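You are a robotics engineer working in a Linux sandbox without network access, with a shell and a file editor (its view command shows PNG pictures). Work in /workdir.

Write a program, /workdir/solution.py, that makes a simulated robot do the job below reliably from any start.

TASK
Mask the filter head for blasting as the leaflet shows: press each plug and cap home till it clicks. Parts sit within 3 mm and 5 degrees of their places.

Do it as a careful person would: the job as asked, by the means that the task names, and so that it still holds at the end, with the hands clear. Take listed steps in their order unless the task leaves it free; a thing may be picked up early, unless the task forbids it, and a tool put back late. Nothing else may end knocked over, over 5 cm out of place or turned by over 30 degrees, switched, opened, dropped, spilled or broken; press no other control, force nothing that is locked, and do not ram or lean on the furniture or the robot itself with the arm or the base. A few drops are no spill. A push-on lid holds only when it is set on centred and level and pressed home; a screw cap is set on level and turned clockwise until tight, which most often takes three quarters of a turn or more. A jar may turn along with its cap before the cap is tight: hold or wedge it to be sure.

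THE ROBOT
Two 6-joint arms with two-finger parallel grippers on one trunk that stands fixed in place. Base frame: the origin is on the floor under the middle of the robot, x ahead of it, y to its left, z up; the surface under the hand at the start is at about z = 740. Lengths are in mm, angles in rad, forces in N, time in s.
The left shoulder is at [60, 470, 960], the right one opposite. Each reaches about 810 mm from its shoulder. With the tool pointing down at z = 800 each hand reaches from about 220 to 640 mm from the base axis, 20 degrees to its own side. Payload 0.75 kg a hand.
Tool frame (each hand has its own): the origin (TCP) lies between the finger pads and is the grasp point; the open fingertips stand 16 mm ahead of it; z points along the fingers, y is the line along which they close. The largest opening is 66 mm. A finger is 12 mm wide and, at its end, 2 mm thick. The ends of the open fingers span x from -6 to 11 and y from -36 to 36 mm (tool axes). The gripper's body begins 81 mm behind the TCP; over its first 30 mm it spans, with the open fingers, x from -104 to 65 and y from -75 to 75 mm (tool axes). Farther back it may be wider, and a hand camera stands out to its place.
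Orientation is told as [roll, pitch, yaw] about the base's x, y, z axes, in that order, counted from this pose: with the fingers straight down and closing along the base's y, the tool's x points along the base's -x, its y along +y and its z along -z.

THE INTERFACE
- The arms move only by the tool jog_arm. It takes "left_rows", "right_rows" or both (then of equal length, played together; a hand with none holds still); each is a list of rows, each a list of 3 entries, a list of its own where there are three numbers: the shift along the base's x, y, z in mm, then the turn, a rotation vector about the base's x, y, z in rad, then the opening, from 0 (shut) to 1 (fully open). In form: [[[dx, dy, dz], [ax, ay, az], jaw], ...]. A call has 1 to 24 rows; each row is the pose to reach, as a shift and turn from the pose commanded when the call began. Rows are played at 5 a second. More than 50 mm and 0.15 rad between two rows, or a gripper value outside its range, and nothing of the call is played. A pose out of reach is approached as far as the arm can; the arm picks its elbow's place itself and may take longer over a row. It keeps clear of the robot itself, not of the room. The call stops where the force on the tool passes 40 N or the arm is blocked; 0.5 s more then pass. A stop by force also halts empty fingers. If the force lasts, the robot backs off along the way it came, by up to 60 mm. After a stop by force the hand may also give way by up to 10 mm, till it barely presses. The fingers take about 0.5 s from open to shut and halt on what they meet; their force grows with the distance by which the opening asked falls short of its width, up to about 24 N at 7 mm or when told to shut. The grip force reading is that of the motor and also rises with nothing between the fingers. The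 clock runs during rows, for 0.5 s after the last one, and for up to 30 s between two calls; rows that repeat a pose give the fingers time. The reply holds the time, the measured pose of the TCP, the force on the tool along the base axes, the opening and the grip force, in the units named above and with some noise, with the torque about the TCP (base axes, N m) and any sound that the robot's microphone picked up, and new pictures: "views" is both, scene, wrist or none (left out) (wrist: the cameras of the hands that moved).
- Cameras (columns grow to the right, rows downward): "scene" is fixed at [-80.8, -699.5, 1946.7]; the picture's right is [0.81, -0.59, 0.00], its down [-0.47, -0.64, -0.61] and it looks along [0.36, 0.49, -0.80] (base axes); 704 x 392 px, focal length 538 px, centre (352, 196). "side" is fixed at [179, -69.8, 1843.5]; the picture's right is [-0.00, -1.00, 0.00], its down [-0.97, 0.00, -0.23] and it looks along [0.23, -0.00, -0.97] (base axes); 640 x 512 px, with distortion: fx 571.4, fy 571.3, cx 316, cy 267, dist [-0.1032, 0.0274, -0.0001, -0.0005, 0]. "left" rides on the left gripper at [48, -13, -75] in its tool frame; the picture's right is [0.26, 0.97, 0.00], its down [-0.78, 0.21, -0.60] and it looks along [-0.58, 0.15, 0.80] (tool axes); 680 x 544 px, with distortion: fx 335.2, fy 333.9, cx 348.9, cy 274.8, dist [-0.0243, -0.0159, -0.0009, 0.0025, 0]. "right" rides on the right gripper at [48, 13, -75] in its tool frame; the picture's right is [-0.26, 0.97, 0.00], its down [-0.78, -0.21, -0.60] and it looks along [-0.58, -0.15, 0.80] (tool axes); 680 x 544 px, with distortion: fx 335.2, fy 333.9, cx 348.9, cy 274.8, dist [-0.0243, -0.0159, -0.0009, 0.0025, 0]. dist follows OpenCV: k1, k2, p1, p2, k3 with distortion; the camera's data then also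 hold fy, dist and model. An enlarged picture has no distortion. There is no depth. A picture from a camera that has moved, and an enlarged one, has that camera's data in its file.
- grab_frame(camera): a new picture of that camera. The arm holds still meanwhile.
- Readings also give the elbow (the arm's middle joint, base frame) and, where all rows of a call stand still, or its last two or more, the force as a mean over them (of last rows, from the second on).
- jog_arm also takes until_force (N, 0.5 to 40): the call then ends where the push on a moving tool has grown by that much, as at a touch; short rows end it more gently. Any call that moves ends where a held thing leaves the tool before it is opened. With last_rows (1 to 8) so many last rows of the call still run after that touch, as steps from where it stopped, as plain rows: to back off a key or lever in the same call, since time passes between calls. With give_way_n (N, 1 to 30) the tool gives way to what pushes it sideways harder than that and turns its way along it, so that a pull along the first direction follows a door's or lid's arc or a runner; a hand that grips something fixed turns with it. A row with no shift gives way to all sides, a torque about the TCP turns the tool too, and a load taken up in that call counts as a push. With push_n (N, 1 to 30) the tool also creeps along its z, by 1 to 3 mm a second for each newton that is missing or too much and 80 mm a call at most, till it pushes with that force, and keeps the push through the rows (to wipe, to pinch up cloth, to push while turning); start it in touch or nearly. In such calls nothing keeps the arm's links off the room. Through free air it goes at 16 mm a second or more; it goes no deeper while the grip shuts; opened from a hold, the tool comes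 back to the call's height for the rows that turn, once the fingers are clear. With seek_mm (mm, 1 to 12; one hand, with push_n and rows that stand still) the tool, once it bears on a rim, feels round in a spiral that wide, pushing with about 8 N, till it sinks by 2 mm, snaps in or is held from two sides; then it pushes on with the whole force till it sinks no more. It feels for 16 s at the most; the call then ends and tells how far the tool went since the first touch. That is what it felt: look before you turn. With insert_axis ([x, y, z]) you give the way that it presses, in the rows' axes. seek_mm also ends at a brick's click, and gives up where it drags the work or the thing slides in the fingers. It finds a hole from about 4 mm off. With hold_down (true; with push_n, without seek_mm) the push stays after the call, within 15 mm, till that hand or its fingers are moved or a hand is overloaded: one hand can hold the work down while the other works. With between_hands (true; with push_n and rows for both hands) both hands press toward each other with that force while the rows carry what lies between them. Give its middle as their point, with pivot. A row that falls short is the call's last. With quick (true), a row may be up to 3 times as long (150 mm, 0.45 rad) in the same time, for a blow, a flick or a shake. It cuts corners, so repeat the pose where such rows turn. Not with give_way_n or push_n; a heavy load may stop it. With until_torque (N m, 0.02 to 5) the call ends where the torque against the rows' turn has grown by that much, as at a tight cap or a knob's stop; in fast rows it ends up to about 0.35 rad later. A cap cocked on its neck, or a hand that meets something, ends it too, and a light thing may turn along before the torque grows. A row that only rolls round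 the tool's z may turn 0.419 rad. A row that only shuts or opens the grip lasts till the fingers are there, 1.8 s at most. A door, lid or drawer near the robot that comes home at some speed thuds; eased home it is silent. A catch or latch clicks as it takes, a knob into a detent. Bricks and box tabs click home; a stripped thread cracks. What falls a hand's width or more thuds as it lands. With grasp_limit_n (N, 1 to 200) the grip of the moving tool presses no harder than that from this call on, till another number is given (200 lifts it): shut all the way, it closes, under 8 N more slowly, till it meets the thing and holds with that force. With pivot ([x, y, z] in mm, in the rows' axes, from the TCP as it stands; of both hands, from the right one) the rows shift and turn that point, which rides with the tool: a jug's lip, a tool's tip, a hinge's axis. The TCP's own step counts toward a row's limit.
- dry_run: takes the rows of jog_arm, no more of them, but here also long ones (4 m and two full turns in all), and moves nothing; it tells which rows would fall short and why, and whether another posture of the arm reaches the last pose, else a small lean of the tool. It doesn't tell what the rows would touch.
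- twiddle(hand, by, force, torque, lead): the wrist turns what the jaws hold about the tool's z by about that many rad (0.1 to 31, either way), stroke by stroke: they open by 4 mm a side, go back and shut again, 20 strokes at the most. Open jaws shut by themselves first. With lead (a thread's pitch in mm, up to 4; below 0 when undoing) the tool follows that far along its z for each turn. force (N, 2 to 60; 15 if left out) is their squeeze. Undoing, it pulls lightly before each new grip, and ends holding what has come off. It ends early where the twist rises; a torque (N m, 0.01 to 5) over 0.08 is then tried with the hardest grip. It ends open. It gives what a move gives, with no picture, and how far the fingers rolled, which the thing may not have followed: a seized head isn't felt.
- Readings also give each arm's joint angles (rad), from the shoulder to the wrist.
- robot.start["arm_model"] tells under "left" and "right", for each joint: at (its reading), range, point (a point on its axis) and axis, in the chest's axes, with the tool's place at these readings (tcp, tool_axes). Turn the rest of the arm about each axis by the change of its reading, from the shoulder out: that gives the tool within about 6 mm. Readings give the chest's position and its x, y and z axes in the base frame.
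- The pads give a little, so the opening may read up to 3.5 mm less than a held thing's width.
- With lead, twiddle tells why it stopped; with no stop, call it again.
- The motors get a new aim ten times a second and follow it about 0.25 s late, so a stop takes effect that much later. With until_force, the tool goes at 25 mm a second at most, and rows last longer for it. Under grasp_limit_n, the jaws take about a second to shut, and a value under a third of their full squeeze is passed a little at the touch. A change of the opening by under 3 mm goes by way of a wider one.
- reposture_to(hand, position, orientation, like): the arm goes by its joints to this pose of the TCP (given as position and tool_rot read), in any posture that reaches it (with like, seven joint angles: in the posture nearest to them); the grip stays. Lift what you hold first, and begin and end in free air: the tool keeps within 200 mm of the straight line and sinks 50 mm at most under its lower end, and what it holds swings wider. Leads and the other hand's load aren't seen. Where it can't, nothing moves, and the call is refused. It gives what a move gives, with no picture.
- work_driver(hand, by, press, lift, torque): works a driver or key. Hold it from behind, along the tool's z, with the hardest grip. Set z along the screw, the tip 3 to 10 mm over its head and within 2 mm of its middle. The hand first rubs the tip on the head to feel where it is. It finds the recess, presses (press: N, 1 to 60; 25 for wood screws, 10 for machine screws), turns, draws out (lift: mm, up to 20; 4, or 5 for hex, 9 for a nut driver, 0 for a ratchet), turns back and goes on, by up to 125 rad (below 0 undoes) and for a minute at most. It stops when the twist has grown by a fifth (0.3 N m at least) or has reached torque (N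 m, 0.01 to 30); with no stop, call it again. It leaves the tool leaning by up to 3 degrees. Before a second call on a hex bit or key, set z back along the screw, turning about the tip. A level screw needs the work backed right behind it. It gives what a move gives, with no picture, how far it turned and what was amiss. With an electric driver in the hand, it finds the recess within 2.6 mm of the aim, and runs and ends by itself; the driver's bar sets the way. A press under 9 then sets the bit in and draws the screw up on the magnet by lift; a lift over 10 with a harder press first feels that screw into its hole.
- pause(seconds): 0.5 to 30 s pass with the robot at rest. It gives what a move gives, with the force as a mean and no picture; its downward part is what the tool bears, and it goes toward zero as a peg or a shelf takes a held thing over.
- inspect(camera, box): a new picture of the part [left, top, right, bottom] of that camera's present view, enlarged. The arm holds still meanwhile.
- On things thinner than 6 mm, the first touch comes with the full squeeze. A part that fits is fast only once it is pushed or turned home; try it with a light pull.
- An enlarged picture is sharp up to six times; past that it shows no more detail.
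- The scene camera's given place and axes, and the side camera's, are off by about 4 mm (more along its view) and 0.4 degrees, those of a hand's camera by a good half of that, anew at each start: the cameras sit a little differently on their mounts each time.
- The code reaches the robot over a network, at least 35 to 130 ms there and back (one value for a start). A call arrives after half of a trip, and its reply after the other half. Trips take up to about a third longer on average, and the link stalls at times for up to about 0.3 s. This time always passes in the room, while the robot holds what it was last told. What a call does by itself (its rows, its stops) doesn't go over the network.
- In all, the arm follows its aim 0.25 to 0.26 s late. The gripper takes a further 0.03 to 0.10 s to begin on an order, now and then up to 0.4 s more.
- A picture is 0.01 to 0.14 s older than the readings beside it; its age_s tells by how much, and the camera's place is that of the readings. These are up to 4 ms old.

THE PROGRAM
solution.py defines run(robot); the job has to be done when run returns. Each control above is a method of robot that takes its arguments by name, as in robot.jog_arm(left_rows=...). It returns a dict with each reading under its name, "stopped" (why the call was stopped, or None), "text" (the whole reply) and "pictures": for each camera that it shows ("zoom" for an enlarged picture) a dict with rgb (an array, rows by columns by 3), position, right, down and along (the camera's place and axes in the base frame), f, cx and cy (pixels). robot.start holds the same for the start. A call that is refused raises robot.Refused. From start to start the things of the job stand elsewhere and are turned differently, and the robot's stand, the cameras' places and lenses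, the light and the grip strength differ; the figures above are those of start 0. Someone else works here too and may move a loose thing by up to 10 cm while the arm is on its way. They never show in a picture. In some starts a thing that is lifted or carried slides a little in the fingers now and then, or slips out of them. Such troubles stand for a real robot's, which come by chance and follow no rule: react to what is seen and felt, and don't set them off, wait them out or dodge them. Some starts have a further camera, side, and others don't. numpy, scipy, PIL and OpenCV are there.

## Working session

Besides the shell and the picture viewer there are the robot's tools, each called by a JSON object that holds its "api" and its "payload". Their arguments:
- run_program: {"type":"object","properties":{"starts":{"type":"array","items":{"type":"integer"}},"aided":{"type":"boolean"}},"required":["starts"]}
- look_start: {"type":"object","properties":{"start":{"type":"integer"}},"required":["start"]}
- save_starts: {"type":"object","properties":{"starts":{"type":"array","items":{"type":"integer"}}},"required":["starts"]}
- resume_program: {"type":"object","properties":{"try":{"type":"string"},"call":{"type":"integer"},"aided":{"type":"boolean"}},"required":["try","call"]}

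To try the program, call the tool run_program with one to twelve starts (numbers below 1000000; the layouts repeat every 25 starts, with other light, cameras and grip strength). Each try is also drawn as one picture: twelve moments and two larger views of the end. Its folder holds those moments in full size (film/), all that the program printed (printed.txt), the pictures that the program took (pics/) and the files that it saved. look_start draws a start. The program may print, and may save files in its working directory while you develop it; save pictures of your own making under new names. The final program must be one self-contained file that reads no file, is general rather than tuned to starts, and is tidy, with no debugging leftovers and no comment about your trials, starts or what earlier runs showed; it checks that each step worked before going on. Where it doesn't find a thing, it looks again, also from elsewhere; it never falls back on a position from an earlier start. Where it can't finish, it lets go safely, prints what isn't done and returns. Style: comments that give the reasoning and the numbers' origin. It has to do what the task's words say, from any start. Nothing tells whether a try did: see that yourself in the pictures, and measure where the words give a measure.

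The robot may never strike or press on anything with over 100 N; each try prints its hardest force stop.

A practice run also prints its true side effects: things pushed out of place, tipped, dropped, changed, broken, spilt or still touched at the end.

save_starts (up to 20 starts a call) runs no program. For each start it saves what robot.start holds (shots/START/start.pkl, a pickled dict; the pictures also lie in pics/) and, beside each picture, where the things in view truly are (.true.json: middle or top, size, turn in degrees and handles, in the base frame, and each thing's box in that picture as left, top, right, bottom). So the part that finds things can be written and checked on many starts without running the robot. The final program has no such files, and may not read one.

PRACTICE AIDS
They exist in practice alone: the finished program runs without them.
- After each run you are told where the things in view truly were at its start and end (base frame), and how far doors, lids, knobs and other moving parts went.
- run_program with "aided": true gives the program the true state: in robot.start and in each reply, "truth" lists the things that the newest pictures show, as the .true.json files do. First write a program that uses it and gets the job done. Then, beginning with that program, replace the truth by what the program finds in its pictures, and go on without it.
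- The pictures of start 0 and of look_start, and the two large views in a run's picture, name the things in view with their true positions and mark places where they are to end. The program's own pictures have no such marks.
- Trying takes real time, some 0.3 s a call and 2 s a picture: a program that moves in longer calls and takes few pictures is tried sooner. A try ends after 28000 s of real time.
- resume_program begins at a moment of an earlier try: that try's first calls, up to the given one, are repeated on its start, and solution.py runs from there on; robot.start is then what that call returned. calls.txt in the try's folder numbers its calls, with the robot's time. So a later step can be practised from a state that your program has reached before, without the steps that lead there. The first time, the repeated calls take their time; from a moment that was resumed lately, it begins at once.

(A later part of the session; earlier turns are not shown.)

```bash
cd /workdir && cat src/p3_arm.py src/p4_survey.py
```

```text
# ---------------------------------------------------------------- the arms
# Link lengths are those of robot.start["arm_model"]. Joints are listed as waist,
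# shoulder, elbow, forearm roll, wrist pitch, wrist roll, with the right arm's signs.

UPPER_ARM, CRANK, FOREARM, HAND = 305.85, 0.196, 300.0, 200.0
# Coming from this far back, every joint is dragged the same way each time.
RUN_UP = np.array([15, 10, -20, 25, 25, 30]) * 1e-3
STIFFNESS = np.array([70, 235, 225, 80, 88, 15]) * 1e3  # N mm / rad, measured on the bench
# Just inside the joints' ranges, and short of a straight elbow or wrist.
LIMITS = np.array([[-3.0, -1.8, 0.3, -3.0, 0.1, -3.0], [3.0, 1.21, 3.0, 3.0, 2.18, 3.0]])
FULL_OPENING = 66.0


class Trouble(Exception):
    """A step has not worked."""


def leaning(heading, lean):
    """Axes of a tool that points down and ahead along `heading`, its camera underneath."""
    return about(2, heading) @ about(1, -lean) @ DOWN


class Arm:
    """One arm, its gripper and its camera. Poses given to it are true poses."""

    def __init__(self, robot, side):
        self.robot, self.side, self.reply = robot, side, robot.start
        self.mirror = -1 if side == "left" else 1
        model = robot.start["arm_model"][side]
        self.shoulder = np.add(robot.start["chest position"], model["point"][1])
        self.opening = FULL_OPENING
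        # How far each joint truly stands from its reading, and how unsure that is.
        self.offsets, self.doubt = np.zeros(6), np.diag(np.array([1, 1, 1.3, 2.5, 2.5, 2.5]) * DEG) ** 2
        self.aim, self.aim_known = self.read, False  # the commanded pose
        self.clicked = False
        self.last_goal = self.run_up = self.lead = self.trail = np.zeros(6)  # see alight
        self.mount = inv(self.read) @ Picture(robot.start["pictures"][side]).pose
        self.mount_known = self.has_bearings = False
        self.find_mount()

    # -- kinematics

    def joints(self, pose):
        """Joint angles, elbow up, for one pose or many; a straight elbow if out of reach."""
        wrist = pose[..., :3, 3] - HAND * pose[..., :3, 2] - self.shoulder
        waist = np.arctan2(wrist[..., 1], wrist[..., 0])
        cos = ((wrist ** 2).sum(-1) - UPPER_ARM ** 2 - FOREARM ** 2) / (2 * UPPER_ARM * FOREARM)
        bend = np.arccos(np.clip(cos, -1, 1))
        pitch = (np.arctan2(norm(wrist[..., :2], axis=-1), wrist[..., 2])
                 - np.arctan2(FOREARM * np.sin(bend), UPPER_ARM + FOREARM * np.cos(bend)))
        m = np.swapaxes(about(2, waist) @ about(1, pitch + bend), -1, -2) @ pose[..., :3, :3]
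        return np.stack([waist, pitch - CRANK, bend + CRANK, np.arctan2(m[..., 1, 2], m[..., 0, 2]),
                         np.arccos(np.clip(m[..., 2, 2], -1, 1)),
                         np.arctan2(m[..., 2, 1], -m[..., 2, 0])], -1)

    def tool(self, q):
        upper = about(2, q[0]) @ about(1, q[1] + CRANK)
        fore = about(2, q[0]) @ about(1, q[1] + q[2])
        axes = fore @ about(2, q[3]) @ about(1, q[4]) @ about(2, q[5])
        return frame(self.shoulder + (UPPER_ARM * upper + FOREARM * fore + HAND * axes)[:, 2], axes)

    def levers(self, q, point=(0, 0, 0)):
        """How far a point of the tool moves per radian of each joint."""
        here = place(self.tool(q), point)
        return np.column_stack([place(self.tool(q + d), point) - here for d in 1e-4 * np.eye(6)]) / 1e-4

    def lag(self, q, moving):
        """How far weight and friction leave each joint from its aim (measured in free air).

        `moving` is 1 or -1 for each joint, by the way that it turns.
        """
        reach = norm((self.tool(q)[:3, 3] - self.shoulder)[:2])
        return 1e-3 * (np.array([0, 0.043 * reach, 7.5, 0, 1, 0])
                       - moving * np.array([4.6, 0.03 * reach, 5.5, 3, 3, 3]))

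    def strain(self, poses):
        """A cost for poses near a joint's limit, a straight elbow or a straight wrist."""
        _, shoulder, elbow, roll, pitch, spin = np.moveaxis(self.joints(poses), -1, 0)
        return (ramp(shoulder, 1.0, 1.16) + ramp(elbow, 0.85, 0.62) + ramp(abs(roll), 0.2, 2.25)
                + ramp(pitch, 0.42, 0.26) + ramp(pitch, 1.6, 2.0) + ramp(abs(spin), 1.5, 2.6))

    def outlook(self, heading, reach=240):
        """A pose high over the bench, swung toward the other arm by `heading`; at 0 it is parked."""
        axes = leaning(self.mirror * heading, 10 * DEG)
        return frame([*(self.shoulder + reach * unit(axes[:, 2] * [1, 1, 0]))[:2], BENCH + 260], axes)

    def facing(self, point):
        """The pose at a point, in the arm's own plane, that is easiest to come near."""
        heading = np.arctan2(*(point - self.shoulder)[1::-1])
        poses = np.array([frame(point, leaning(heading, lean * DEG)) for lean in range(45, -1, -5)])
        return poses[self.strain(poses @ frame(-60 * UP)).argmin()]

    # -- readings

    @property
    def read(self):
        axes = Rotation.from_euler("xyz", self.reply[self.side + "_tool_rot"]).as_matrix()
        return frame(self.reply[self.side + "_position"], axes @ DOWN)

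    @property
    def angles(self):
        return self.joints(self.read) + self.offsets

    @property
    def pose(self):
        return self.tool(self.angles)

    @property
    def width(self):
        return self.reply[self.side + "_gripper_width"]

    @property
    def body(self):
        """Convex pieces that enclose the arm, whose links are up to 100 mm thick."""
        cube = np.array(list(product((50, -50), repeat=3)))
        joints = [self.shoulder - 100 * UP, self.shoulder, self.reply[self.side + "_elbow"],
                  place(self.pose, -HAND * UP)]
        links = [np.vstack([a + cube, b + cube]) for a, b in zip(joints, joints[1:])]
        return links + [np.vstack(place(self.pose, gripper_points(FULL_OPENING))[:, None] + cube / 3)]

    def correct_by(self, seen, noise, known=None):
        """Correct the joints' offsets by a thing that stands on the bench (a Kalman step).

        `noise` (mm, rad) is how well its height and tilt are seen. If the fixed cameras
        have seen it at `known`, that counts too. Gives its corrected pose.
        """
        in_tool, q = inv(self.pose) @ seen, self.angles
        expected, across, yaw = (on_bench(seen), 1e3, 10) if known is None else (known, 5, 0.5 * DEG)

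        def error(angles):
            return difference(self.tool(angles) @ in_tool, expected)

        slopes = np.column_stack([(error(q + d) - error(q)) / 1e-4 for d in 1e-4 * np.eye(6)])
        self.doubt += np.eye(6) * (0.1 * DEG) ** 2  # they change a little with the posture
        noises = np.diag([across, across, noise[0], noise[1], noise[1], yaw]) ** 2
        gain = self.doubt @ slopes.T @ inv(slopes @ self.doubt @ slopes.T + noises)
        self.offsets = self.offsets - gain @ error(q)
        self.doubt -= gain @ slopes @ self.doubt
        return self.pose @ in_tool

    # -- moving

    def play(self, aims, **options):
        """Send the motors through these joint angles, five a second."""
        way, last = [self.aim], self.joints(self.aim)
        for q in np.clip(aims, *LIMITS):
            step = self.tool(q)  # a row may be 50 mm and 0.15 rad long
            count = int(max(norm((step - way[-1])[:3, 3]) / 45, norm(turn_of(step @ inv(way[-1]))) / 0.13))
            way += [self.tool(part) for part in np.linspace(last, q, count + 2)[1:]]
            last = q
        for first in range(1, len(way), 24):
            poses = way[first:first + 24]
            rows = [[(p - self.aim)[:3, 3].tolist(), turn_of(p @ inv(self.aim)).tolist(),
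                     self.opening / FULL_OPENING] for p in poses]
            self.reply = self.robot.jog_arm(**{self.side + "_rows": rows}, **options)
            self.aim = poses[-1]
            self.clicked |= any(word in str(self.reply.get("heard")) for word in ("snap", "click"))
            if self.reply["stopped"]:
                self.aim, self.aim_known = self.read, False
                raise Trouble(self.reply["stopped"])

    def unfold(self, pose):
        """Go to a pose by the joints; that also tells exactly what is commanded."""
        q = self.joints(pose) * [self.mirror, 1, 1, self.mirror, 1, self.mirror]
        self.reply = self.robot.reposture_to(
            hand=self.side, position=pose[:3, 3].tolist(), like=np.insert(q, 2, 0).tolist(),
            orientation=Rotation.from_matrix(pose[:3, :3] @ DOWN).as_euler("xyz").tolist())
        self.aim_known = not self.reply["stopped"]
        self.aim = pose if self.aim_known else self.read

    def regain_aim(self):
        """After a stop, it isn't known what is commanded: lift the arm a little, by its shoulder."""
        self.unfold(self.tool(np.clip(self.joints(self.read) - [0, 0.06, 0, 0, 0, 0], *LIMITS)))

    def line(self, start, end, bow=0.0):
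        """Poses on a line, bowed toward the robot by `bow`; the wrist's joints turn evenly."""
        first, last = self.joints(start), self.joints(end)
        count = int(max((norm((end - start)[:3, 3]) + 2 * bow) / 22, abs(last - first).max() / 0.1)) + 1
        poses = []
        for t in np.arange(1, count + 1) / count:
            goal = (start + t * (end - start))[:3, 3] - [bow * np.sin(np.pi * t), 0, 0]
            q = first + t * (last - first)
            for _ in range(4):  # damped Newton steps on the three large joints
                levers = self.levers(q)[:, :3]
                q[:3] += np.linalg.solve(levers.T @ levers + 400 * np.eye(3),
                                         levers.T @ (goal - self.tool(q)[:3, 3]))
            poses.append(self.tool(q))
        return poses

    def follow(self, poses):
        q = self.joints(np.array([self.pose, *poses]))
        self.play([b - self.offsets - self.lag(b, np.tanh((b - a) / 0.005)) for a, b in zip(q, q[1:])])

    def go(self, pose):
        self.follow(self.line(self.pose, pose))

    def alight(self, pose):
        """Come straight down onto a pose from 20 mm above; give how far it was missed.

        Friction leaves the joints off their aim, but by the same amount after the
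        same run-up. So each descent aims off by what the ones before it missed.
        """
        way = [self.joints(shifted(pose, UP * height)) for height in (20, 20, 13, 7, 3, 0, 0)]
        run_up = abs(RUN_UP) * np.sign(way[0] - way[-1] + 0.3 * RUN_UP)
        again = abs(way[-1] - self.last_goal).max() < 0.08
        if not again:
            self.run_up, self.lead = run_up, -self.lag(way[-1], -np.sign(run_up))
        self.last_goal, self.trail = way[-1], self.lead - self.offsets
        self.play([q + self.trail + self.run_up * share
                   for q, share in zip(way, (1, 1, 0.3, 0, 0, 0, 0))])
        miss = (self.pose - pose)[:3, 3]
        if norm(miss) > (9 if again else 14):  # in free air it stays under two thirds of that
            raise Trouble("something is in the hand's way")
        self.lead = self.lead + (0.6 if again else 0.9) * (way[-1] - self.angles)
        return miss

    def settle(self, pose, tolerance):
        for attempt in range(6):
            miss = self.alight(pose)
            if max(norm(miss[:2]), abs(miss[2]) / 2) < tolerance * (1 + 0.15 * attempt):
                break

    def glide(self, poses, push=0.0, point=(0, 0, 0)):
        """After a descent, go on through the poses, bearing down with `push` N on a point.

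        Each joint is aimed off by what that force bends it, so none of it acts sideways.
        """
        aims = [q + self.trail - push * self.levers(q, point)[2] / STIFFNESS
                for q in self.joints(np.array(poses))]
        self.play(aims + aims[-1:])

    def lower(self, pose):
        """After a descent, go on down to a pose. The last step makes up for the error so far."""
        self.glide([shifted(pose, UP * height) for height in np.linspace((self.pose - pose)[2, 3], 4, 5)[1:]])
        self.glide([shifted(pose, UP * np.clip(4 - (self.pose - pose)[2, 3], -1.5, 4))])

    def grip(self, opening, **options):
        self.opening = float(np.clip(opening, 0, FULL_OPENING))
        self.play([self.joints(self.aim)] * 2, **options)

    # -- looking

    def look(self, at=None):
        """A picture of the hand's camera; enlarged on the points `at`, if given."""
        if at is None:
            self.play([self.joints(self.aim)], views="wrist")
            pic = Picture(self.reply["pictures"][self.side])
        else:
            data = self.robot.start["pictures"][self.side]
            c = place(inv(self.pose @ self.mount), at)
            uv = c[:, :2] / c[:, 2:] * data["f"] + [data["cx"], data["cy"]]
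            reply = self.robot.inspect(camera=self.side, box=box_round(uv, data))
            pic = Picture(reply["pictures"]["zoom"])
        pic.pose = self.pose @ self.mount
        pic.hidden |= self.fingers_in(pic)
        return pic

    def fingers_in(self, pic):
        """The pixels that the fingers hide: their wedges and their bulky roots."""
        pieces = []
        for side in (1, -1):
            root = [[x, side * (self.width / 2 + y), z] for y in (4, 30)
                    for x, z in ((-25, -45), (32, -48), (36, -55), (36, -68), (-25, -68))]
            pieces += [np.vstack([finger(self.width, side, b) for b in (0, 62)]), root]
        mask = pic.cover([place(self.pose, piece) for piece in pieces])
        return grown(mask, round(0.012 * pic.lens[0, 0]))

    def find_mount(self):
        """Find where the camera truly sits, from the open fingers in its last picture."""
        pic = Picture(self.reply["pictures"][self.side])
        pic.pose = self.mount
        image = np.minimum(pic.grey, 0.33)  # only the black fingers' own edges remain
        fit = max((align(pic, image, finger_edges(FULL_OPENING), frame(start), (14, 10, 6, 4, 2, 2),
                         (3, 0.002), 0.01, guess=np.eye(4)) for start in [0 * UP, *3 * ring(6)]),
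                  key=lambda fit: fit.hits)
        if fit.share > 0.55:
            self.mount, self.mount_known = inv(fit.pose) @ self.mount, True


def box_round(uv, data):
    """The box round these pixels, kept inside the camera's picture."""
    size = np.array(np.shape(data["rgb"])[1::-1])
    low = np.clip(uv.min(0), 0, size - 40)
    return [int(v) for v in (*low, *np.clip(uv.max(0), low + 40, size))]


# ---------------------------------------------------------------- seeing the bench from afar

ON_BENCH = (12, 12, 0.1, 1e-4, 1e-4, 0.02)  # the spread of a thing that can only slide and turn


def bench_grid(xs, ys, step):
    return np.stack(np.meshgrid(np.arange(*xs, step), np.arange(*ys, step), BENCH), -1).reshape(-1, 3)


def sweep(pic, outline, outward, grid, yaws):
    """The three likeliest poses of a pale face with this outline, each with its score."""
    seen = grid[pic.shows(pic.pixels(grid))]
    if len(seen) < 20:
        return []
    # Whatever is darker than the bench, like the arms, is levelled out.
    level = np.percentile(sample(pic.grey, pic.pixels(seen)[None]), 30)
    image, scores = np.log(np.maximum(pic.grey, np.float32(1.1 * level + 0.01))), []
    for yaw in yaws:
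        inner, outer = (sample(image, pic.pixels(grid[:, None] + points @ about(2, yaw).T))
                        for points in (outline - 8 * outward, outline + 8 * outward))
        scores.append(np.clip((inner - outer) / 0.3, -1, 1).mean(1))
    scores, found = np.array(scores), []
    for _ in range(3):
        i, j = np.unravel_index(scores.argmax(), scores.shape)
        found.append((scores[i, j], frame(grid[j], about(2, yaws[i]))))
        scores[:, norm(grid - grid[j], axis=1) < 70] = -1
    return found


def sweep_slab(pic, size):
    outline, outward = rounded_rectangle(size[0], size[1], 1, step=14)
    return sweep(pic, outline + UP * size[3], outward, bench_grid((260, 700), (-420, 560), 12),
                 np.arange(0, 180, 6) * DEG)


def closing_in(pic, point, doubt=12):
    """Search widths, in pixels, for a thing that may be `doubt` mm off, as on the sweep's grid."""
    reach = doubt * pic.lens[0, 0] / max(pic.depth(point), 150)
    return np.maximum(reach * np.array([1, 1, 0.8, 0.6, 0.4, 0.2, 0]), 2)


def leaflet_outline(step):
    """Points on the printed face's lower edge and sides, and their outward normals.

    The leaflet's frame lies in the middle of that lower edge, x away from the robot.
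    """
    half, slope, across = LEAFLET[0], unit(np.array([LEAFLET[1], 0, LEAFLET[2]])), np.array([0, 1.0, 0])
    edge = [(across * y, -slope) for y in np.arange(10 - half, half - 5, step)]
    edge += [(across * side * half + slope * s, across * side)
             for side in (1, -1) for s in np.arange(10, 200, step)]
    return np.swapaxes(edge, 0, 1)


def sweep_leaflet(pic):
    return sweep(pic, *leaflet_outline(14), bench_grid((560, 820), (-400, 400), 8),
                 np.arange(-24, 25, 2) * DEG)


def leaflet_corners(margin):
    return np.array([[x, side * (LEAFLET[0] + margin), z] for side in (1, -1) for x, z in
                     ((0, 0), (2 * LEAFLET[1], 0), (LEAFLET[1], LEAFLET[2] + margin))])


def spots(pic, kind):
    """The middles, in pixels, of patches that have the colour and size of this kind of part."""
    mask = (pic.patches(kind) & ~pic.hidden).astype(np.uint8)
    count, labels, stats, middles = cv2.connectedComponentsWithStats(mask)
    side_view, top_view = kind.width_at(np.arange(kind.height)).sum(), np.pi * kind.radius ** 2
    for i in range(1, count):
        middle, ray = pic.on_level(middles[i], BENCH + kind.height / 2), pic.ray(middles[i])
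        pixel = pic.depth(middle) / pic.lens[0, 0] * np.sqrt(ray @ pic.pose[:3, 2])  # in mm
        area = stats[i, cv2.CC_STAT_AREA] * pixel ** 2 / np.hypot(side_view * norm(ray[:2]), top_view * ray[2])
        # It may be half hidden, or two may touch; the rest of the room lies beyond the bench.
        if not (0.25 < area < 4 and 170 < middle[0] < 810 and abs(middle[1]) < 680):
            continue
        patch = labels == i
        length = 2 * pixel * cv2.minEnclosingCircle(np.argwhere(patch).astype(np.float32))[1]
        if (length < (0.75 + 0.45 * area) * np.hypot(kind.height, 2 * kind.radius)
                and pic.chroma[patch].max() > 0.17 and abs(np.median(pic.hue[patch]) - kind.hues[1]) < 9):
            yield middles[i]


class Bench:
    """What is known of the things on the bench."""

    def __init__(self):
        self.head = self.block = self.leaflet = None
        self.parts = []  # the loose ones
        self.done = []  # (kind, seat) of those that are home
        self.decoys = []  # (kind, place) of patches that proved to be no part

    def open_seats(self, kind):
        return [seat for seat in kind.seats if (kind, seat) not in self.done]

    def home(self, kind, seat):
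        return self.head @ frame([*seat, kind.home_z])

    def seat_of(self, part):
        """The open seat in which a part sits, home or not, if any."""
        for seat in self.open_seats(part.kind):
            if norm(place(inv(self.head), part.pose[:3, 3])[:2] - seat) < 5 and part.tilt < 12 * DEG:
                return seat
        return None

    @property
    def slabs(self):
        return [(pose, size) for pose, size in ((self.head, PLATE), (self.block, BLOCK))
                if pose is not None]

    # -- learning from pictures

    def without_leaflet(self, pic):
        """It shows every part in colour, and the head too."""
        if self.leaflet is None:
            return pic
        corners = place(self.leaflet, leaflet_corners(12))
        between_corners = np.linspace(corners[:, None], corners[None], 12).reshape(-1, 3)
        in_front = between_corners[pic.depth(between_corners) > 20]
        return pic.without(pic.cover([in_front])) if len(in_front) else pic

    def find_leaflet(self, pics):
        score, pose = max((found for pic in pics for found in sweep_leaflet(pic)),
                          key=lambda found: found[0], default=(0, None))
        if score > 0.45:
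            self.leaflet = pose

    def follow_leaflet(self, pic):
        """See the leaflet as this camera does, so that its distance from the work comes out right."""
        if self.leaflet is None:
            return
        points, outward = leaflet_outline(5)
        edges = points, np.cross([-LEAFLET[2], 0, LEAFLET[1]], outward), np.ones(len(points), bool)
        points, pic.screens = place(self.leaflet, points), self.slabs
        fit = align(pic, pic.grey, lambda eye: edges, self.leaflet,
                    closing_in(pic, points[norm(points - pic.eye, axis=1).argmin()], 22),
                    ON_BENCH, 0.03, near=2)
        if fit.hits > 20 and fit.share > 0.45:  # its sides are faint against the wall
            self.leaflet = on_bench(fit.pose)

    def find_head(self, pics):
        """Look for the head, either way round; give whether it is clearly seen."""
        views = []
        for pic in pics:
            fits, clean = [Fit(np.eye(4))], self.without_leaflet(pic)
            for (_, pose), flip in product(sweep_slab(clean, PLATE), (0, np.pi)):
                fits.append(follow_head(clean, pose @ frame(axes=about(2, flip)), closing_in(pic, pose[:3, 3])))
            # The wrong way round, at most three quarters as many edges fit.
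            fit = max(fits, key=lambda f: f.hits * f.share)
            if fit.share > 0.5 and fit.hits > 250 - 12 * len(self.done):  # each part hides some
                views.append((fit, pic))
        if views:
            self.head = on_bench(max((fit for fit, _ in views), key=lambda fit: fit.hits).pose)
        for fit, pic in views:  # make the cameras agree with the bench and with each other
            pic.pose = shifted(pic.pose, (self.head - fit.pose)[:3, 3])
        return bool(views)

    def find_block(self, pics):
        for pic in map(self.without_leaflet, pics):
            for score, pose in sweep_slab(pic, BLOCK):
                if score > 0.5 and outside_slab(self.head, PLATE, pose[:3, 3]) > 40 and self.follow_block(pic, pose):
                    return

    def follow_block(self, pic, pose):
        """Fit the block from a rough pose; give whether it is there."""
        outline, outward = rounded_rectangle(*BLOCK[:3], step=5)
        edges = outline + UP * BLOCK[3], np.cross(UP, outward), np.ones(len(outline), bool)
        fit = align(pic, pic.grey, lambda eye: edges, pose, closing_in(pic, pose[:3, 3], 22),
                    ON_BENCH, 0.02, near=2)
        there = fit.hits > 25 and fit.share > 0.55
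        if there:
            self.block = on_bench(fit.pose)
        return there

    def grounds(self, pic, uv, kind):
        """Where a part seen at this pixel may rest: on the bench, the head or the block."""
        def under(level):
            return pic.on_level(uv, BENCH + level + kind.height / 2) - UP * kind.height / 2

        grounds = [under(size[3]) for pose, size in self.slabs
                   if outside_slab(pose, size, under(size[3])) < 8]
        if not grounds or outside_slab(self.head, PLATE, under(0)) > -12:
            grounds.insert(0, under(0))
        return grounds

    def near_head(self, part, margin):
        return outside_slab(self.head, PLATE, part.middle) < margin

    def in_the_open(self, part):
        return all(outside_slab(pose, size, part.middle) > 25 for pose, size in self.slabs)

    def rest(self, part, eye):
        """One picture tells a part's distance poorly: slide it along the sight onto the bench."""
        rest = min(part.kind.rests, key=lambda pose: abs(angle(pose[:3, 2], UP) - part.tilt))
        rest = frame(UP * BENCH, about(2, np.arctan2(part.pose[1, 2], part.pose[0, 2]))) @ rest
        sight, drop = part.middle - eye, Part(part.kind, rest).middle - part.middle
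        if self.in_the_open(part) and abs(drop[2]) < 10 and angle(rest[:3, 2], part.pose[:3, 2]) < 10 * DEG:
            part.pose = shifted(rest, sight * drop[2] / sight[2] - drop)

    def without_seated(self, pic):
        """Hide the parts that are home, allowing for a camera that is 3 mm and 0.3 degrees off."""
        doubt = pic.lens[0, 0] * (0.005 + 3 / norm(self.head[:3, 3] - pic.eye))
        seated = [place(self.home(kind, seat), piece) for kind, seat in self.done for piece in kind.pieces]
        return pic.without(grown(pic.cover(seated), round(doubt)))

    def note_parts(self, pic, within=np.inf):
        """Add the parts that a picture shows; a view from close by also corrects their places."""
        pic = self.without_seated(self.without_leaflet(pic))
        for kind in filter(self.open_seats, KINDS):
            known = [part for part in self.parts if part.kind is kind]
            for uv in spots(pic, kind):
                ground, ray = self.grounds(pic, uv, kind)[0], pic.ray(uv)
                if norm(ground - pic.eye) > within or any(
                        k is kind and norm(np.cross(p - pic.eye, ray)) < 25 for k, p in self.decoys):
                    continue
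                off = [norm(np.cross(part.middle - pic.eye, ray)) for part in known]
                if off and min(off) < 24:  # the cameras disagree by up to 20 mm
                    part = known.pop(np.argmin(off))
                    if np.isfinite(within) and not part.examined:
                        part.pose = frame(ground)
                else:
                    self.parts.append(Part(kind, frame(ground)))

    def check_seats(self, pics):
        """Reopen, for a close look, each seat that is in view but nowhere shows its part's colour."""
        for kind, seat in list(self.done):
            shares = []
            for pic in map(self.without_leaflet, pics):
                there = pic.cover([place(self.home(kind, seat), piece) for piece in kind.pieces[-2:]])
                there &= ~pic.hidden & ~pic.arms & (pic.patches(kind) | ~pic.coloured)
                if there.sum() > 10:
                    shares.append(pic.patches(kind)[there].mean())
            if max(shares, default=1) < 0.5:  # from afar, a part fills 0.55 to 0.8 of its outline
                self.done.remove((kind, seat))
                self.parts.append(Part(kind, self.home(kind, seat)))

    # -- room for the gripper

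    def from_leaflet(self, points):
        if self.leaflet is None:
            return np.full(points.shape[:-1], np.inf)
        x, y, z = np.moveaxis(place(inv(self.leaflet), points), -1, 0)
        before = (LEAFLET[1] * z - LEAFLET[2] * x) / np.hypot(*LEAFLET[1:])
        return np.maximum.reduce([before, abs(y) - LEAFLET[0], z - LEAFLET[2]])

    def free_places(self, moved):
        """Some well separated places to set a part down, those between the arms first."""
        grid = bench_grid((295, 620), (-420, 421), 15)
        room = [outside_slab(pose, size, grid) for pose, size in self.slabs] + [self.from_leaflet(grid)]
        room += [norm((grid - part.middle)[:, :2], axis=1) - part.kind.radius
                 for part in self.parts if part is not moved]
        farther_arm = np.hypot(grid[:, 0] - 60, abs(grid[:, 1]) + 470)
        costs = ramp(np.min(room, 0) - moved.kind.radius, 70, 35) + (np.maximum(farther_arm - 540, 0) / 130) ** 2
        places = []
        while len(places) < 7 and np.isfinite(costs.min()):
            places.append(grid[costs.argmin()])
            costs[norm(grid - places[-1], axis=1) < 90] = np.inf
        return places

    def stops(self, part):
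        """Poses in which a part may be set down; one that is not upright may also be laid down."""
        places = self.free_places(part)
        poses = [frame(p) for p in places]
        if part.tilt > 45 * DEG:
            lying = min(part.kind.rests[1:-1], key=lambda rest: abs(rest[2, 2]))
            poses += [frame(p, about(2, yaw)) @ lying for p in places[:3] for yaw in np.arange(0, 360, 30) * DEG]
        return poses

    def crowding(self, poses, opening, at, slack=0):
        """A cost for tool poses that come near anything but the part or seat at `at`.

        The head and the block count as `slack` mm smaller all round.
        """
        hull = gripper_points(opening)
        points = place(poses, hull)
        height = points[..., 2] - BENCH
        # The fingertips are guided to a millimetre; the body's place is known less well.
        need = np.interp(-hull[:, 2], [-16, 80], [2, 8])

        def near(point):
            return 3 < norm((point - at)[:2]) < 230

        def from_post(middle, radius, top):
            return gap(norm(points[..., :2] - middle[:2], axis=-1) - radius, height - top)

        work = [gap(outside_slab(pose, size, points), height - size[3]) for pose, size in self.slabs]
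        work += [from_post(middle, kind.radius,
                           kind.home_z + kind.height if (kind, seat) in self.done else kind.entry_z)
                 for kind in KINDS for seat in kind.seats if near(middle := self.home(kind, seat)[:3, 3])]
        fixed = [np.min(work, 0) + slack, height + 2, self.from_leaflet(points) - 4,
                 gap(points[..., 0] - DECK[0], height - DECK[1])]
        loose = np.full(height.shape, np.inf)
        for part in self.parts:
            for piece in part.kind.pieces if near(part.middle) else ():
                piece = place(part.pose, piece)
                radius = norm((piece - piece.mean(0))[:, :2], axis=1).max()
                loose = np.minimum(loose, from_post(piece.mean(0), radius, piece[:, 2].max() - BENCH))
        overhang = points[..., 0].max(-1, where=height < STORES[1], initial=0) - max(STORES[0], at[0] + 15)
        return (ramp(np.min(fixed, 0), 3 * need, need).max(-1) + np.clip(overhang, 0, 60) / 20
                # A loose part gives way if need be.
                + np.minimum(ramp(loose, 3 * need, need).max(-1), 6 - np.minimum(loose.min(-1), 0)))


def gap(beside, above):
    return np.hypot(np.maximum(beside, 0), np.maximum(above, 0)) + np.minimum(np.maximum(beside, above), 0)
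```

```bash
cd /workdir && cat src/p5_plan.py
```

```text
# ---------------------------------------------------------------- choosing grasps
# A part keeps its slant in the fingers from pick to place, but it is round, so the
# hand may stand anywhere about its axis at either end.

SPINS = np.array([frame(axes=about(2, a)) for a in np.arange(0, 360, 10) * DEG])
SET_DOWN = 5.0  # the cost of setting a part down on the way and taking it anew
SPARE = 12.0  # the fingers open this much wider than a part; they come down up to 3 mm off


def grips(kind):
    """The poses that a part can have in the hand, and their costs."""
    found = [(turn([np.pi / 2, 0, 0]), kind.height / 2, 7), (turn([-np.pi / 2, 0, 0]), kind.height / 2, 7)]
    for slant in (*range(-170, -80, 10), *range(-80, 80, 5), *range(80, 181, 10)):
        # At about 20 degrees the camera sees best both the part and what lies under it.
        height, cost = kind.grip_z[abs(slant) > 90], np.log1p(((slant - 20) / 25) ** 2)
        if kind.port and 80 < abs(slant) < 130:  # a plug's flange is in the way, so take that
            height, cost = 12.5, cost + 4
        found.append((about(1, slant * DEG) @ DOWN, height, cost))
    return (np.array([frame(PAD - axes[:, 2] * height, axes) for axes, height, _ in found]),
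            np.array([cost for *_, cost in found]))


@dataclass(eq=False)
class Station:
    """A pose of a part: where it is, where it may be set down, or its seat."""
    pose: np.ndarray
    seat: tuple = None
    costs: np.ndarray = None  # of holding it there, by arm and grip
    tools: np.ndarray = None  # the best tool pose for each of these
    left: float = 0.0  # the cost of the rest of the way


@dataclass
class Move:
    cost: float
    arm: Arm
    grasp: np.ndarray  # the tool's pose
    goal: Station = None  # none for any free place
    spare: float = SPARE


def best_tools(bench, arm, kind, pose, held, spare=SPARE):
    """For each pose in the hand, the cost and the tool pose with which to hold a part at `pose`."""
    tools = pose @ SPINS @ inv(held)[:, None]
    costs = np.maximum(arm.strain(tools), arm.strain(shifted(tools, UP * 60)))
    possible = np.isfinite(costs) & (tools[..., 2, 2] < 0)
    openings = np.zeros(len(held))
    openings[possible.any(1)] = [round(kind.breadth(h) + spare) for h in held[possible.any(1)]]
    for opening in set(openings) - {0}:
        these, slack = possible & (openings == opening)[:, None], SPARE - spare
        costs[these] += (1 + slack) * bench.crowding(tools[these], opening, Part(kind, pose).middle, slack)
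    costs[~possible] = np.inf
    costs += 0.15 * abs(arm.joints(tools)[..., 3] - arm.angles[3])  # no needless roll of the forearm
    best = np.arange(len(held)), costs.argmin(1)
    return costs[best], tools[best]


class Planner:
    """Finds the cheapest way to bring parts of one kind to their seats."""

    def __init__(self, bench, arms, kind):
        self.bench, self.arms, self.kind = bench, arms, kind
        self.held, self.grip_costs = grips(kind)
        self.seats = [self.station(bench.home(kind, seat), seat) for seat in bench.open_seats(kind)]
        for seat in self.seats:  # beyond these slants the hand's camera doesn't see the seat
            slants = np.copysign(np.arccos(-self.held[:, 2, 2]), -self.held[:, 0, 2]) / DEG
            seat.costs += ramp(slants, 45, 55) + ramp(slants, 0, -15)

    def station(self, pose, seat=None):
        costs, tools = zip(*(best_tools(self.bench, arm, self.kind, pose, self.held) for arm in self.arms))
        return Station(pose, seat, np.array(costs), np.array(tools))

    def move(self, start, goals, favoured=None):
        bias = np.array([[0.0 if arm is favoured else 0.5] for arm in self.arms])
        costs = np.array([start.costs + self.grip_costs + bias + goal.costs + goal.left for goal in goals])
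        goal, arm, grip = np.unravel_index(costs.argmin(), costs.shape)
        return Move(costs.min(), self.arms[arm], start.tools[arm, grip], goals[goal])

    def pairing(self, parts, favoured):
        """The part and seat to do next; all are paired, so that no part is left a bad seat."""
        starts = [self.station(part.pose) for part in parts]
        costs = np.array([[min(self.move(start, [seat], favoured).cost, 3 * SET_DOWN)
                           for seat in self.seats] for start in starts])
        # One that has fallen on the head may be in the others' way, so it goes first.
        costs += [[4 * part.failures - 30 * self.bench.near_head(part, 0)] for part in parts]
        i, j = min(zip(*linear_sum_assignment(costs)), key=lambda pair: costs[pair])
        return parts[i], self.seats[j].seat

    def route(self, part, seat, favoured):
        """The first move toward a seat. On the way, the part may be set down for the other
        arm to take, or to be turned round and stood up."""
        start, goals = self.station(part.pose), [s for s in self.seats if s.seat == seat]
        direct = self.move(start, goals, favoured)
        if direct.cost < SET_DOWN + 1.5 + start.costs.min() + goals[0].costs.min():
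            return direct
        stops = [self.station(pose) for pose in self.bench.stops(part)]
        for onward in (goals, goals + stops):
            for stop in stops:
                stop.left = SET_DOWN + self.move(stop, onward).cost
        move = self.move(start, goals + stops, favoured)
        return self.rescue(part) if np.isinf(move.cost) and part.examined else move

    def rescue(self, part):
        """A move that takes a part out of a tight place, by the very tips of narrowly opened fingers."""
        held = np.array([frame(PAD + 2 * UP - axes[:, 2] * height, axes) for axes in self.held[:, :3, :3]
                         for height in np.linspace(4, self.kind.height - 4, 5)
                         if abs(axes[1, 2] * (height - self.kind.height / 2)) < 1])  # centred between them
        costs, tools = zip(*(best_tools(self.bench, arm, self.kind, part.pose, held, SPARE / 2)
                             for arm in self.arms))
        # After each failure, the choice among the better ones falls differently.
        costs += np.random.default_rng(part.failures).uniform(0, part.failures, len(held))
        arm, grip = np.unravel_index(costs.argmin(), costs.shape)
        return Move(costs.min(), self.arms[arm], tools[arm][grip], spare=SPARE / 2)
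```

```bash
cd /workdir && cat src/p6_job.py
```

```text
# ---------------------------------------------------------------- the job

CLEAR = BENCH + 70  # a seated plug, the highest thing to pass over, stands 57 mm high
GOOD_PART = 0.5  # share of a part's outline that must fit; a wrong fit gets about half of it


def view_round(pose, kind, margin):
    """Points that frame a part, for an enlarged picture."""
    heights = (-margin, kind.height + margin)
    return place(pose, np.vstack([ring(8) * (kind.radius + margin) + UP * z for z in heights]))


class Job:
    def __init__(self, robot):
        self.robot, self.bench = robot, Bench()
        self.arms = [Arm(robot, side) for side in ("left", "right")]
        self.arm = None  # the one at work; the other is parked
        self.load = self.held = None  # the part in its fingers, and its pose in the tool's frame

    def run(self):
        for arm in self.arms:
            self.attempt(arm.unfold, arm.outlook(0))
        if all(map(self.fit_all, KINDS)):
            self.attempt(lambda: self.bench.check_seats(self.survey()))
            all(map(self.fit_all, KINDS))
        self.attempt(self.park)
        missing = [f"{len(seats)} x {kind.name}" for kind in KINDS if (seats := self.bench.open_seats(kind))]
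        print("Not done: " + ", ".join(missing) if missing else "All plugs and caps are home.")

    def fit_all(self, kind):
        """Do one of the leaflet's steps; give whether it is done."""
        for _ in range(6 + 4 * len(kind.seats)):  # a part that lies badly takes up to three moves
            if self.bench.open_seats(kind) and not self.attempt(self.advance, kind):
                self.recover()
        return not self.bench.open_seats(kind)

    def attempt(self, step, *args):
        """Take a step; give whether it has worked."""
        try:
            step(*args)
            return True
        except (Trouble, self.robot.Refused) as trouble:
            print(f"After {len(self.bench.done)} parts: {trouble}")
            return False

    def advance(self, kind):
        """Bring one part to its seat, or one stop nearer to it."""
        parts = self.find(kind)
        part, seat = Planner(self.bench, self.arms, kind).pairing(parts, self.arm)
        part.failures += 1  # unless it gets through
        view = None
        for looks in range(5):  # a close look may call for another grasp, and that for another look
            move = Planner(self.bench, self.arms if looks < 3 else [self.arm], kind).route(part, seat, self.arm)
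            if np.isinf(move.cost) and view:
                raise Trouble(f"there is no way to take the {kind.name} to its seat")
            if np.isinf(move.cost):  # it may stand better than it seems from afar
                move.arm = min(self.arms, key=lambda arm: norm(part.middle - arm.shoulder))
                move.grasp = move.arm.facing(part.middle)
            if view and view.arm is move.arm and (looks > 1 or norm(difference(move.grasp, view.grasp)[3:]) < 0.6):
                break
            self.work_with(move.arm)
            self.examine(part, move.grasp)
            view = move
        if self.bench.seat_of(part):
            self.bench.parts.remove(part)
            self.arm.clicked = False
            self.make_sure(part, self.bench.seat_of(part), move.grasp[:3, :3])
            return
        self.pick(part, move.grasp, move.spare)
        if not move.goal:
            self.unload()
        elif move.goal.seat:
            self.fit(seat)
        else:
            self.set_down([move.goal.pose])
        part.failures -= 1

    def recover(self):
        """After a trouble: get clear, put down what is held, and look at everything anew."""
        if self.arm:
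            self.arm.aim_known = False
            self.attempt(self.rise)
            if self.load and self.arm.width > 4:
                self.attempt(self.see_load)
                self.load.pose = self.arm.pose @ self.held
                self.attempt(self.set_down, self.bench.stops(self.load))
            for _ in range(2):
                if self.load and self.arm.width > 4:
                    self.attempt(self.unload)
            if self.load:  # if no camera shows where it has fallen, it is sought under the hand
                self.load.pose = frame([*place(self.arm.pose, PAD)[:2], BENCH])
                self.bench.parts.append(self.load)
                self.load = None
            self.attempt(self.arm.grip, FULL_OPENING)
        self.attempt(self.survey)

    # -- getting about

    def hull(self):
        """Points on the working gripper and its load, in the tool's frame."""
        points = [gripper_points(self.arm.width)]
        if self.load:
            points.append(place(self.held, np.vstack(self.load.kind.pieces)[::6]))
        return np.vstack(points)

    def raised(self, pose):
        return shifted(pose, UP * max(0, CLEAR - place(pose, self.hull())[:, 2].min()))

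    def rise(self):
        self.arm.go(self.raised(self.arm.pose))
        if not self.arm.aim_known:
            self.arm.regain_aim()

    def travel(self, pose):
        """Go up, over everything and round the leaflet, and down to a pose."""
        if not self.arm.aim_known:
            self.rise()
        arm, start, end = self.arm, self.raised(self.arm.pose), self.raised(pose)

        def room(poses):
            return self.bench.from_leaflet(place(np.array(poses), self.hull())).min()

        for bow in (0, 40, 80, 140):
            across = [self.raised(p) for p in arm.line(start, end, bow)]
            if room(across) > min(25, room([start, end]) - 2):
                break
        arm.follow(arm.line(arm.pose, start) + [start] + across + arm.line(end, pose))

    def park(self):
        if self.arm:
            self.travel(self.arm.outlook(0))
        self.arm = None

    def work_with(self, arm):
        if arm is not self.arm:
            self.park()
        self.arm = arm
        if not arm.has_bearings and self.bench.head is not None:
            self.get_bearings()

    def get_bearings(self):
        """Look at the head with the forearm rolled either way; that tells the joints' offsets."""
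        arm, bench, known = self.arm, self.bench, self.bench.head
        middle = place(known, UP * PLATE[3])
        views = np.array([frame(middle) @ SPINS @ frame(axes=leaning(0, lean * DEG)) @ frame(-UP * back)
                          for lean in (20, 35, 50, 60, 70) for back in (130, 200, 300, 400, 550)]).reshape(-1, 4, 4)
        views = views[views[:, 2, 3] > CLEAR + 50]
        costs = arm.strain(views) + norm(views[:, :3, 3] - middle, axis=1) / 150
        costs += 20 * bench.crowding(views, FULL_OPENING, middle)
        for roll in (-0.9, 0.9):
            wish = costs + 3 * abs(arm.joints(views)[:, 3] - roll)
            if np.isfinite(wish.min()):
                self.travel(views[wish.argmin()])
                pic = arm.look()
                if not arm.mount_known:
                    arm.find_mount()
                    pic = arm.look()
                arm.has_bearings |= self.see_head(pic, middle, known)

    # -- looking for things

    def fixed_pictures(self):
        """From the fixed cameras, the steepest first; the parked arms swing out of their way."""
        cameras, pics = [name for name in ("scene", "side") if name in self.robot.start["pictures"]], []
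        for swing in ((0, 85), (85, 0)):
            for arm in self.arms:
                arm.follow([arm.outlook(heading) for heading in np.linspace(*swing, 13) * DEG])
            for name in cameras[:2 - len(pics)]:  # a lone camera looks twice, to see behind the arms
                pic = Picture(self.robot.grab_frame(camera=name)["pictures"][name])
                pic.arms = pic.cover([piece for arm in self.arms for piece in arm.body])
                pics.append(pic)
        return sorted(pics, key=lambda pic: pic.pose[2, 2])

    def survey(self):
        self.park()
        bench, pics = self.bench, self.fixed_pictures()
        bench.find_leaflet(pics)
        if bench.find_head(pics) or bench.head is not None:
            bench.find_block(pics)
            bench.parts = [part for part in bench.parts if part.examined
                           or not any(pic.without(pic.arms).shows(pic.pixels(part.middle)) for pic in pics)]
            for pic in pics:
                bench.note_parts(pic)
        return pics

    def scan(self):
        """Look over the whole bench with the hands' cameras."""
        bench = self.bench
        for arm in self.arms:
            self.work_with(arm)
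            arm.opening = FULL_OPENING
            for reach, heading in ((240, 0), (240, 50), (400, 70), (400, 40), (400, 10), (400, -15)):
                self.travel(arm.outlook(heading * DEG, reach))
                pic = arm.look()
                if bench.head is not None or bench.find_head([pic]):
                    if pic.sees(bench.head[None, :3, 3]).all():
                        self.see_head(pic, bench.head[:3, 3])
                    bench.note_parts(pic, within=520)

    def find(self, kind):
        """The loose parts of a kind; if none is known, look for them, ever more closely."""
        for look in (None, self.survey, self.scan):
            if look:
                look()
            # A patch of colour far back among the stores is the last to be tried.
            parts = [part for part in self.bench.parts if part.kind is kind
                     and (part.middle[0] < STORES[0] + 95 or part.examined or look == self.scan)]
            if parts:
                return parts
        self.bench.decoys.clear()  # one of them may be the part after all
        raise Trouble(f"no {kind.name} is found")

    def examine(self, part, grasp):
        """See just where and how a part rests: from a little way behind a grasp, else from higher up."""
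        arm, bench, kind = self.arm, self.bench, part.kind
        arm.opening = FULL_OPENING
        steep = frame(grasp[:3, 3], leaning(arm.joints(grasp)[0], 0.8 * angle(grasp[:3, 2], -UP)))
        for pose, backs in ((grasp, (60, 30, 0, 120)), (steep, (130, 160, 190))):
            views = np.array([self.raised(shifted(pose, -back * grasp[:3, 2])) for back in backs])
            costs = arm.strain(views) + bench.crowding(views, FULL_OPENING, part.middle)
            if np.isfinite(costs.min()):
                self.travel(views[np.argmin(np.maximum(costs, 3))])
                if self.recognise(part, arm.look()):
                    return
        bench.parts.remove(part)
        if not part.examined:
            bench.decoys.append((kind, part.middle))
        raise Trouble(f"the {kind.name} isn't where it was seen")

    def recognise(self, part, pic):
        """Find a part in the hand's picture, within 60 mm of its known place; give whether it is there."""
        bench, kind = self.bench, part.kind
        if bench.near_head(part, 40) and not self.see_head(pic, part.middle) and bench.near_head(part, 0):
            return False  # a part that is home could be taken for it
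        if bench.block is not None and outside_slab(bench.block, BLOCK, part.middle) < 60:
            bench.follow_block(pic.without(grown(pic.coloured, 3)), bench.block)
        others = [p.middle for p in bench.parts if p.kind is kind and p is not part]
        others += [Part(k, bench.home(k, seat)).middle for k, seat in bench.done
                   if k is kind and not bench.near_head(part, 0)]
        pic = bench.without_seated(pic)
        pic.screens = bench.slabs

        def off(uv, point=part.middle):
            return norm(np.cross(point - pic.eye, pic.ray(uv)))

        for uv in sorted(spots(pic, kind), key=off):
            if off(uv) < 60 and all(off(uv) < off(uv, other) + 5 for other in others):
                fit = search_part(pic, kind, bench.grounds(pic, uv, kind))
                if fit.share > GOOD_PART and fit.hits > 35 and bench.from_leaflet(fit.pose[:3, 3]) > -10:
                    part.pose, part.examined = fit.pose, True
                    bench.rest(part, pic.eye)
                    bench.follow_leaflet(pic)
                    bench.note_parts(pic, within=260)
                    return True
        return False

    def see_head(self, pic, around, known=None):
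        """Find the head in the hand's picture; give whether it is about where it was."""
        fit = follow_head(pic, self.bench.head)
        if fit.share < 0.7:
            fit = max(fit, search_head(pic, self.bench.head, around), key=lambda f: f.hits)
        # Over a corner few edges are in view, and then nearly all of them must fit.
        if fit.hits < 35 or fit.share < np.interp(fit.hits, [35, 150], [0.75, 0.45]):
            return False
        if known is not None and norm((fit.pose - known)[:2, 3]) > 35:
            known = None  # it has been moved since
        self.bench.head = self.arm.correct_by(fit.pose, (1, 0.3 * DEG), known)
        pic.pose = self.arm.pose @ self.arm.mount
        return True

    def see_load(self):
        """Measure how the part sits in the fingers; it may have slid or swung in them."""
        arm, kind = self.arm, self.load.kind
        pic = arm.look(view_round(arm.pose @ self.held, kind, 12))
        fit = follow_part(pic, kind, [arm.pose @ self.held], (5, 0.2))
        if fit.share < 0.75:
            slips = [frame(PAD + slide[[0, 2, 1]], about(1, swing)) @ frame(-PAD)
                     for slide in (0 * UP, *6 * ring(6)) for swing in (0, -0.4, 0.4)]
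            fit = follow_part(pic, kind, [arm.pose @ slip @ self.held for slip in slips], (5, 0.2))
        if fit.share < GOOD_PART or arm.width < 4:
            raise Trouble(f"the {kind.name} isn't seen in the fingers")
        self.held = inv(arm.pose) @ fit.pose

    # -- taking and putting down

    def pick(self, part, grasp, spare):
        arm, kind = self.arm, part.kind
        held = inv(grasp) @ part.pose
        top = place(part.pose, np.vstack(kind.pieces))[:, 2].max()
        arm.opening = opening = kind.breadth(held) + spare
        hover = UP * (top + 5 - place(grasp, gripper_points(opening))[:, 2].min())
        self.travel(shifted(grasp, hover + UP * 20))
        arm.alight(shifted(grasp, hover))
        pic = arm.look(view_round(part.pose, kind, 12))
        pic.screens = self.bench.slabs
        fit = follow_part(pic, kind, [shifted(part.pose, off) for off in (0 * UP, *5 * ring(6))], (8, 0.1))
        if fit.share < GOOD_PART or fit.hits < 35:
            part.examined = False
            raise Trouble(f"the {kind.name} has moved")
        part.pose = fit.pose
        if part.tilt < 5 * DEG and abs(part.pose[2, 3] - BENCH) < 8 and self.bench.in_the_open(part):
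            part.pose = arm.correct_by(part.pose, (1.5, 1.2 * DEG))
        grasp = part.pose @ inv(held)
        arm.settle(shifted(grasp, hover), 1.1)
        arm.lower(grasp)
        if norm((arm.pose - grasp)[:3, 3]) > 5:
            raise Trouble(f"the fingers don't get down to the {kind.name}")
        arm.grip(0)
        if arm.width < 4:
            arm.grip(opening)
            part.examined = False
            raise Trouble(f"the fingers have missed the {kind.name}")
        self.bench.parts.remove(part)
        self.load, self.held = part, inv(arm.pose) @ part.pose
        self.held[1, 3] = held[1, 3]  # the fingers centre it
        self.rise()
        self.see_load()

    def holding_at(self, pose, axes):
        """The tool pose, nearest to these axes, that holds the load at a pose."""
        axes = between(axes @ self.held[:3, 2], pose[:3, 2]) @ axes
        return frame(pose[:3, 3] - axes @ self.held[:3, 3], axes)

    def choose(self, poses, preference=0.0):
        """Of these poses for the load, the index and tool pose of the easiest."""
        costs, tools = zip(*(best_tools(self.bench, self.arm, self.load.kind, pose, self.held[None])
                             for pose in poses))
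        best = np.argmin(np.ravel(costs) + preference)
        if np.isinf(costs[best][0]):
            raise Trouble(f"as the {self.load.kind.name} sits in the fingers, its place is out of reach")
        return best, tools[best][0]

    def set_down(self, poses):
        """Set the load down in one of these poses, upright if it can be."""
        self.put(self.choose(poses, [3 * (1 - pose[2, 2]) for pose in poses])[1])

    def unload(self):
        """Put the load on a free place, however it sits in the fingers."""
        tools = np.array([self.arm.facing(p) for p in self.bench.free_places(self.load)])
        tools[:, 2, 3] += BENCH - place(tools, self.hull())[..., 2].min(-1)
        self.put(tools[self.arm.strain(tools).argmin()])

    def put(self, tool):
        arm, part = self.arm, self.load
        self.travel(shifted(tool, UP * 28))
        arm.settle(shifted(tool, UP * 8), 1.5)
        for height in np.arange(4, -15, -2.0):  # down, until the bench stops the hand
            arm.glide([shifted(tool, UP * height)])
            if arm.pose[2, 3] - tool[2, 3] - height > 2.5:
                break
        arm.glide([shifted(tool, UP * (arm.pose[2, 3] - tool[2, 3]))])
        part.pose = arm.pose @ self.held
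        self.bench.parts.append(part)
        self.let_go()
        self.rise()

    def let_go(self):
        self.load = None
        self.arm.grip(self.arm.width + SPARE)

    # -- fitting

    def approach(self, seat):
        """Carry the load over a seat, this one if it can be; give the seat and the tool's axes."""
        bench, kind = self.bench, self.load.kind
        for _ in range(3):
            seats = bench.open_seats(kind)
            best, tool = self.choose([bench.home(kind, s) for s in seats], [8.0 * (s != seat) for s in seats])
            self.travel(self.raised(tool))
            pic = self.arm.look()
            if self.see_head(pic, bench.home(kind, seats[best])[:3, 3]):
                bench.follow_leaflet(pic)
                return seats[best], self.choose([bench.home(kind, seats[best])])[1][:3, :3]
            self.travel(self.arm.outlook(0))  # the head has been moved
            bench.find_head(self.fixed_pictures())
        raise Trouble("the head isn't where it was seen")

    def fit(self, seat):
        """Enter the load into a seat and press it home."""
        arm, bench, part, kind = self.arm, self.bench, self.load, self.load.kind
        seat, axes = self.approach(seat)

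        def at(z):
            return self.holding_at(bench.head @ frame([*seat, z]), axes)

        def foot():
            return (inv(bench.head) @ arm.pose @ self.held)[2, 3]

        arm.clicked = False
        for attempt in range(6):
            arm.go(at(kind.entry_z + 27))
            arm.alight(at(kind.entry_z + 9))
            pic = arm.look()
            head_seen = self.see_head(pic, bench.home(kind, seat)[:3, 3])
            seen = follow_part(pic, kind, [arm.pose @ self.held], (2, 0.05), 2)
            if attempt or seen.share < 0.6 or norm((seen.pose - arm.pose @ self.held)[:3, 3]) > 1:
                self.see_load()
            change = difference(at(kind.entry_z + 9), arm.pose)
            if not head_seen or norm(change[:3]) > 14 or norm(change[3:]) > 0.12:
                seat, axes = self.approach(seat)  # the head has been moved, or the part has swung
                continue
            arm.settle(at(kind.entry_z + 5), 0.7)
            arm.glide([at(kind.entry_z + z) for z in (2.5, 0, -2, -4, -6)])
            if foot() > kind.entry_z - 3:
                arm.glide([at(foot())], 4, PAD)
            if foot() < kind.entry_z - 3:
                break
        else:
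            raise Trouble(f"the {kind.name} doesn't enter its seat")
        self.press(at, foot, kind.home_z, PAD, 14)
        if not arm.clicked:  # before letting go, see that the seat is still under it
            head_seen = self.see_head(arm.look(), bench.home(kind, seat)[:3, 3])
            part.pose = arm.pose @ self.held
            if not head_seen or bench.seat_of(part) != seat:
                raise Trouble("the head has been moved")
        self.let_go()
        self.make_sure(part, seat, axes)

    def press(self, at, foot, home, point, most):
        """Push straight down, ever harder, until it clicks or the fingers slide."""
        arm = self.arm
        while foot() > home + 3 and not arm.clicked:
            before = foot()
            arm.glide([at(before - 2), at(max(before - 4, home))], 1, point)
            if before - foot() < 1.5:
                break
        for push in range(4, most + 1, 2):
            if arm.clicked or foot() < home - 3:
                break
            arm.glide([at(foot())], push, point)
        arm.glide([at(foot())])

    def make_sure(self, part, seat, axes):
        """See that a part is home. If it hasn't clicked, press on its top with the fingertips."""
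        arm, bench, kind = self.arm, self.bench, part.kind
        tip = min(finger(0, 1, 0)[:2], key=lambda corner: (axes @ corner)[2])
        sunk = replace(kind, profile=kind.profile[-2:])  # a port hides its plug's shank

        def at(z):
            return frame(place(bench.head, [*seat, z + kind.height]) - axes @ tip, axes)

        def foot():
            return place(inv(bench.head) @ arm.pose, tip)[2] - kind.height

        clicked = False
        for presses in range(4):
            arm.go(at(kind.entry_z + 3))
            clicked, arm.clicked = clicked or arm.clicked, False
            pic = arm.look()
            self.see_head(pic, bench.home(kind, seat)[:3, 3])
            home = bench.home(kind, seat)
            fit = max(follow_part(pic, sunk, [home], (3, 0.1)),
                      follow_part(pic, kind, [shifted(home, UP * 6)], (3, 0.1)), key=lambda f: f.share)
            off, tilt = place(inv(home), fit.pose[:3, 3]), angle(fit.pose[:3, 2], home[:3, 2])
            there = fit.share > 0.4 and norm(off[:2]) < 5 and tilt < 15 * DEG
            # One picture tells the height only to about 3 mm, so a click counts for more.
            heard_home = clicked and (presses or not there or off[2] < 5)
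            seen_home = there and presses > 1 and off[2] < 3 and tilt < 5 * DEG  # the task's limits
            if heard_home or seen_home:
                bench.done.append((kind, seat))
                return
            if not there or presses == 3:
                break
            arm.grip(0)
            arm.settle(at(kind.home_z + max(off[2], 0) + 5), 1.0)
            self.press(at, foot, kind.home_z, tip, 24)
        part.pose = fit.pose
        bench.parts.append(part)
        raise Trouble(f"the {kind.name} isn't home")


def run(robot):
    Job(robot).run()
```

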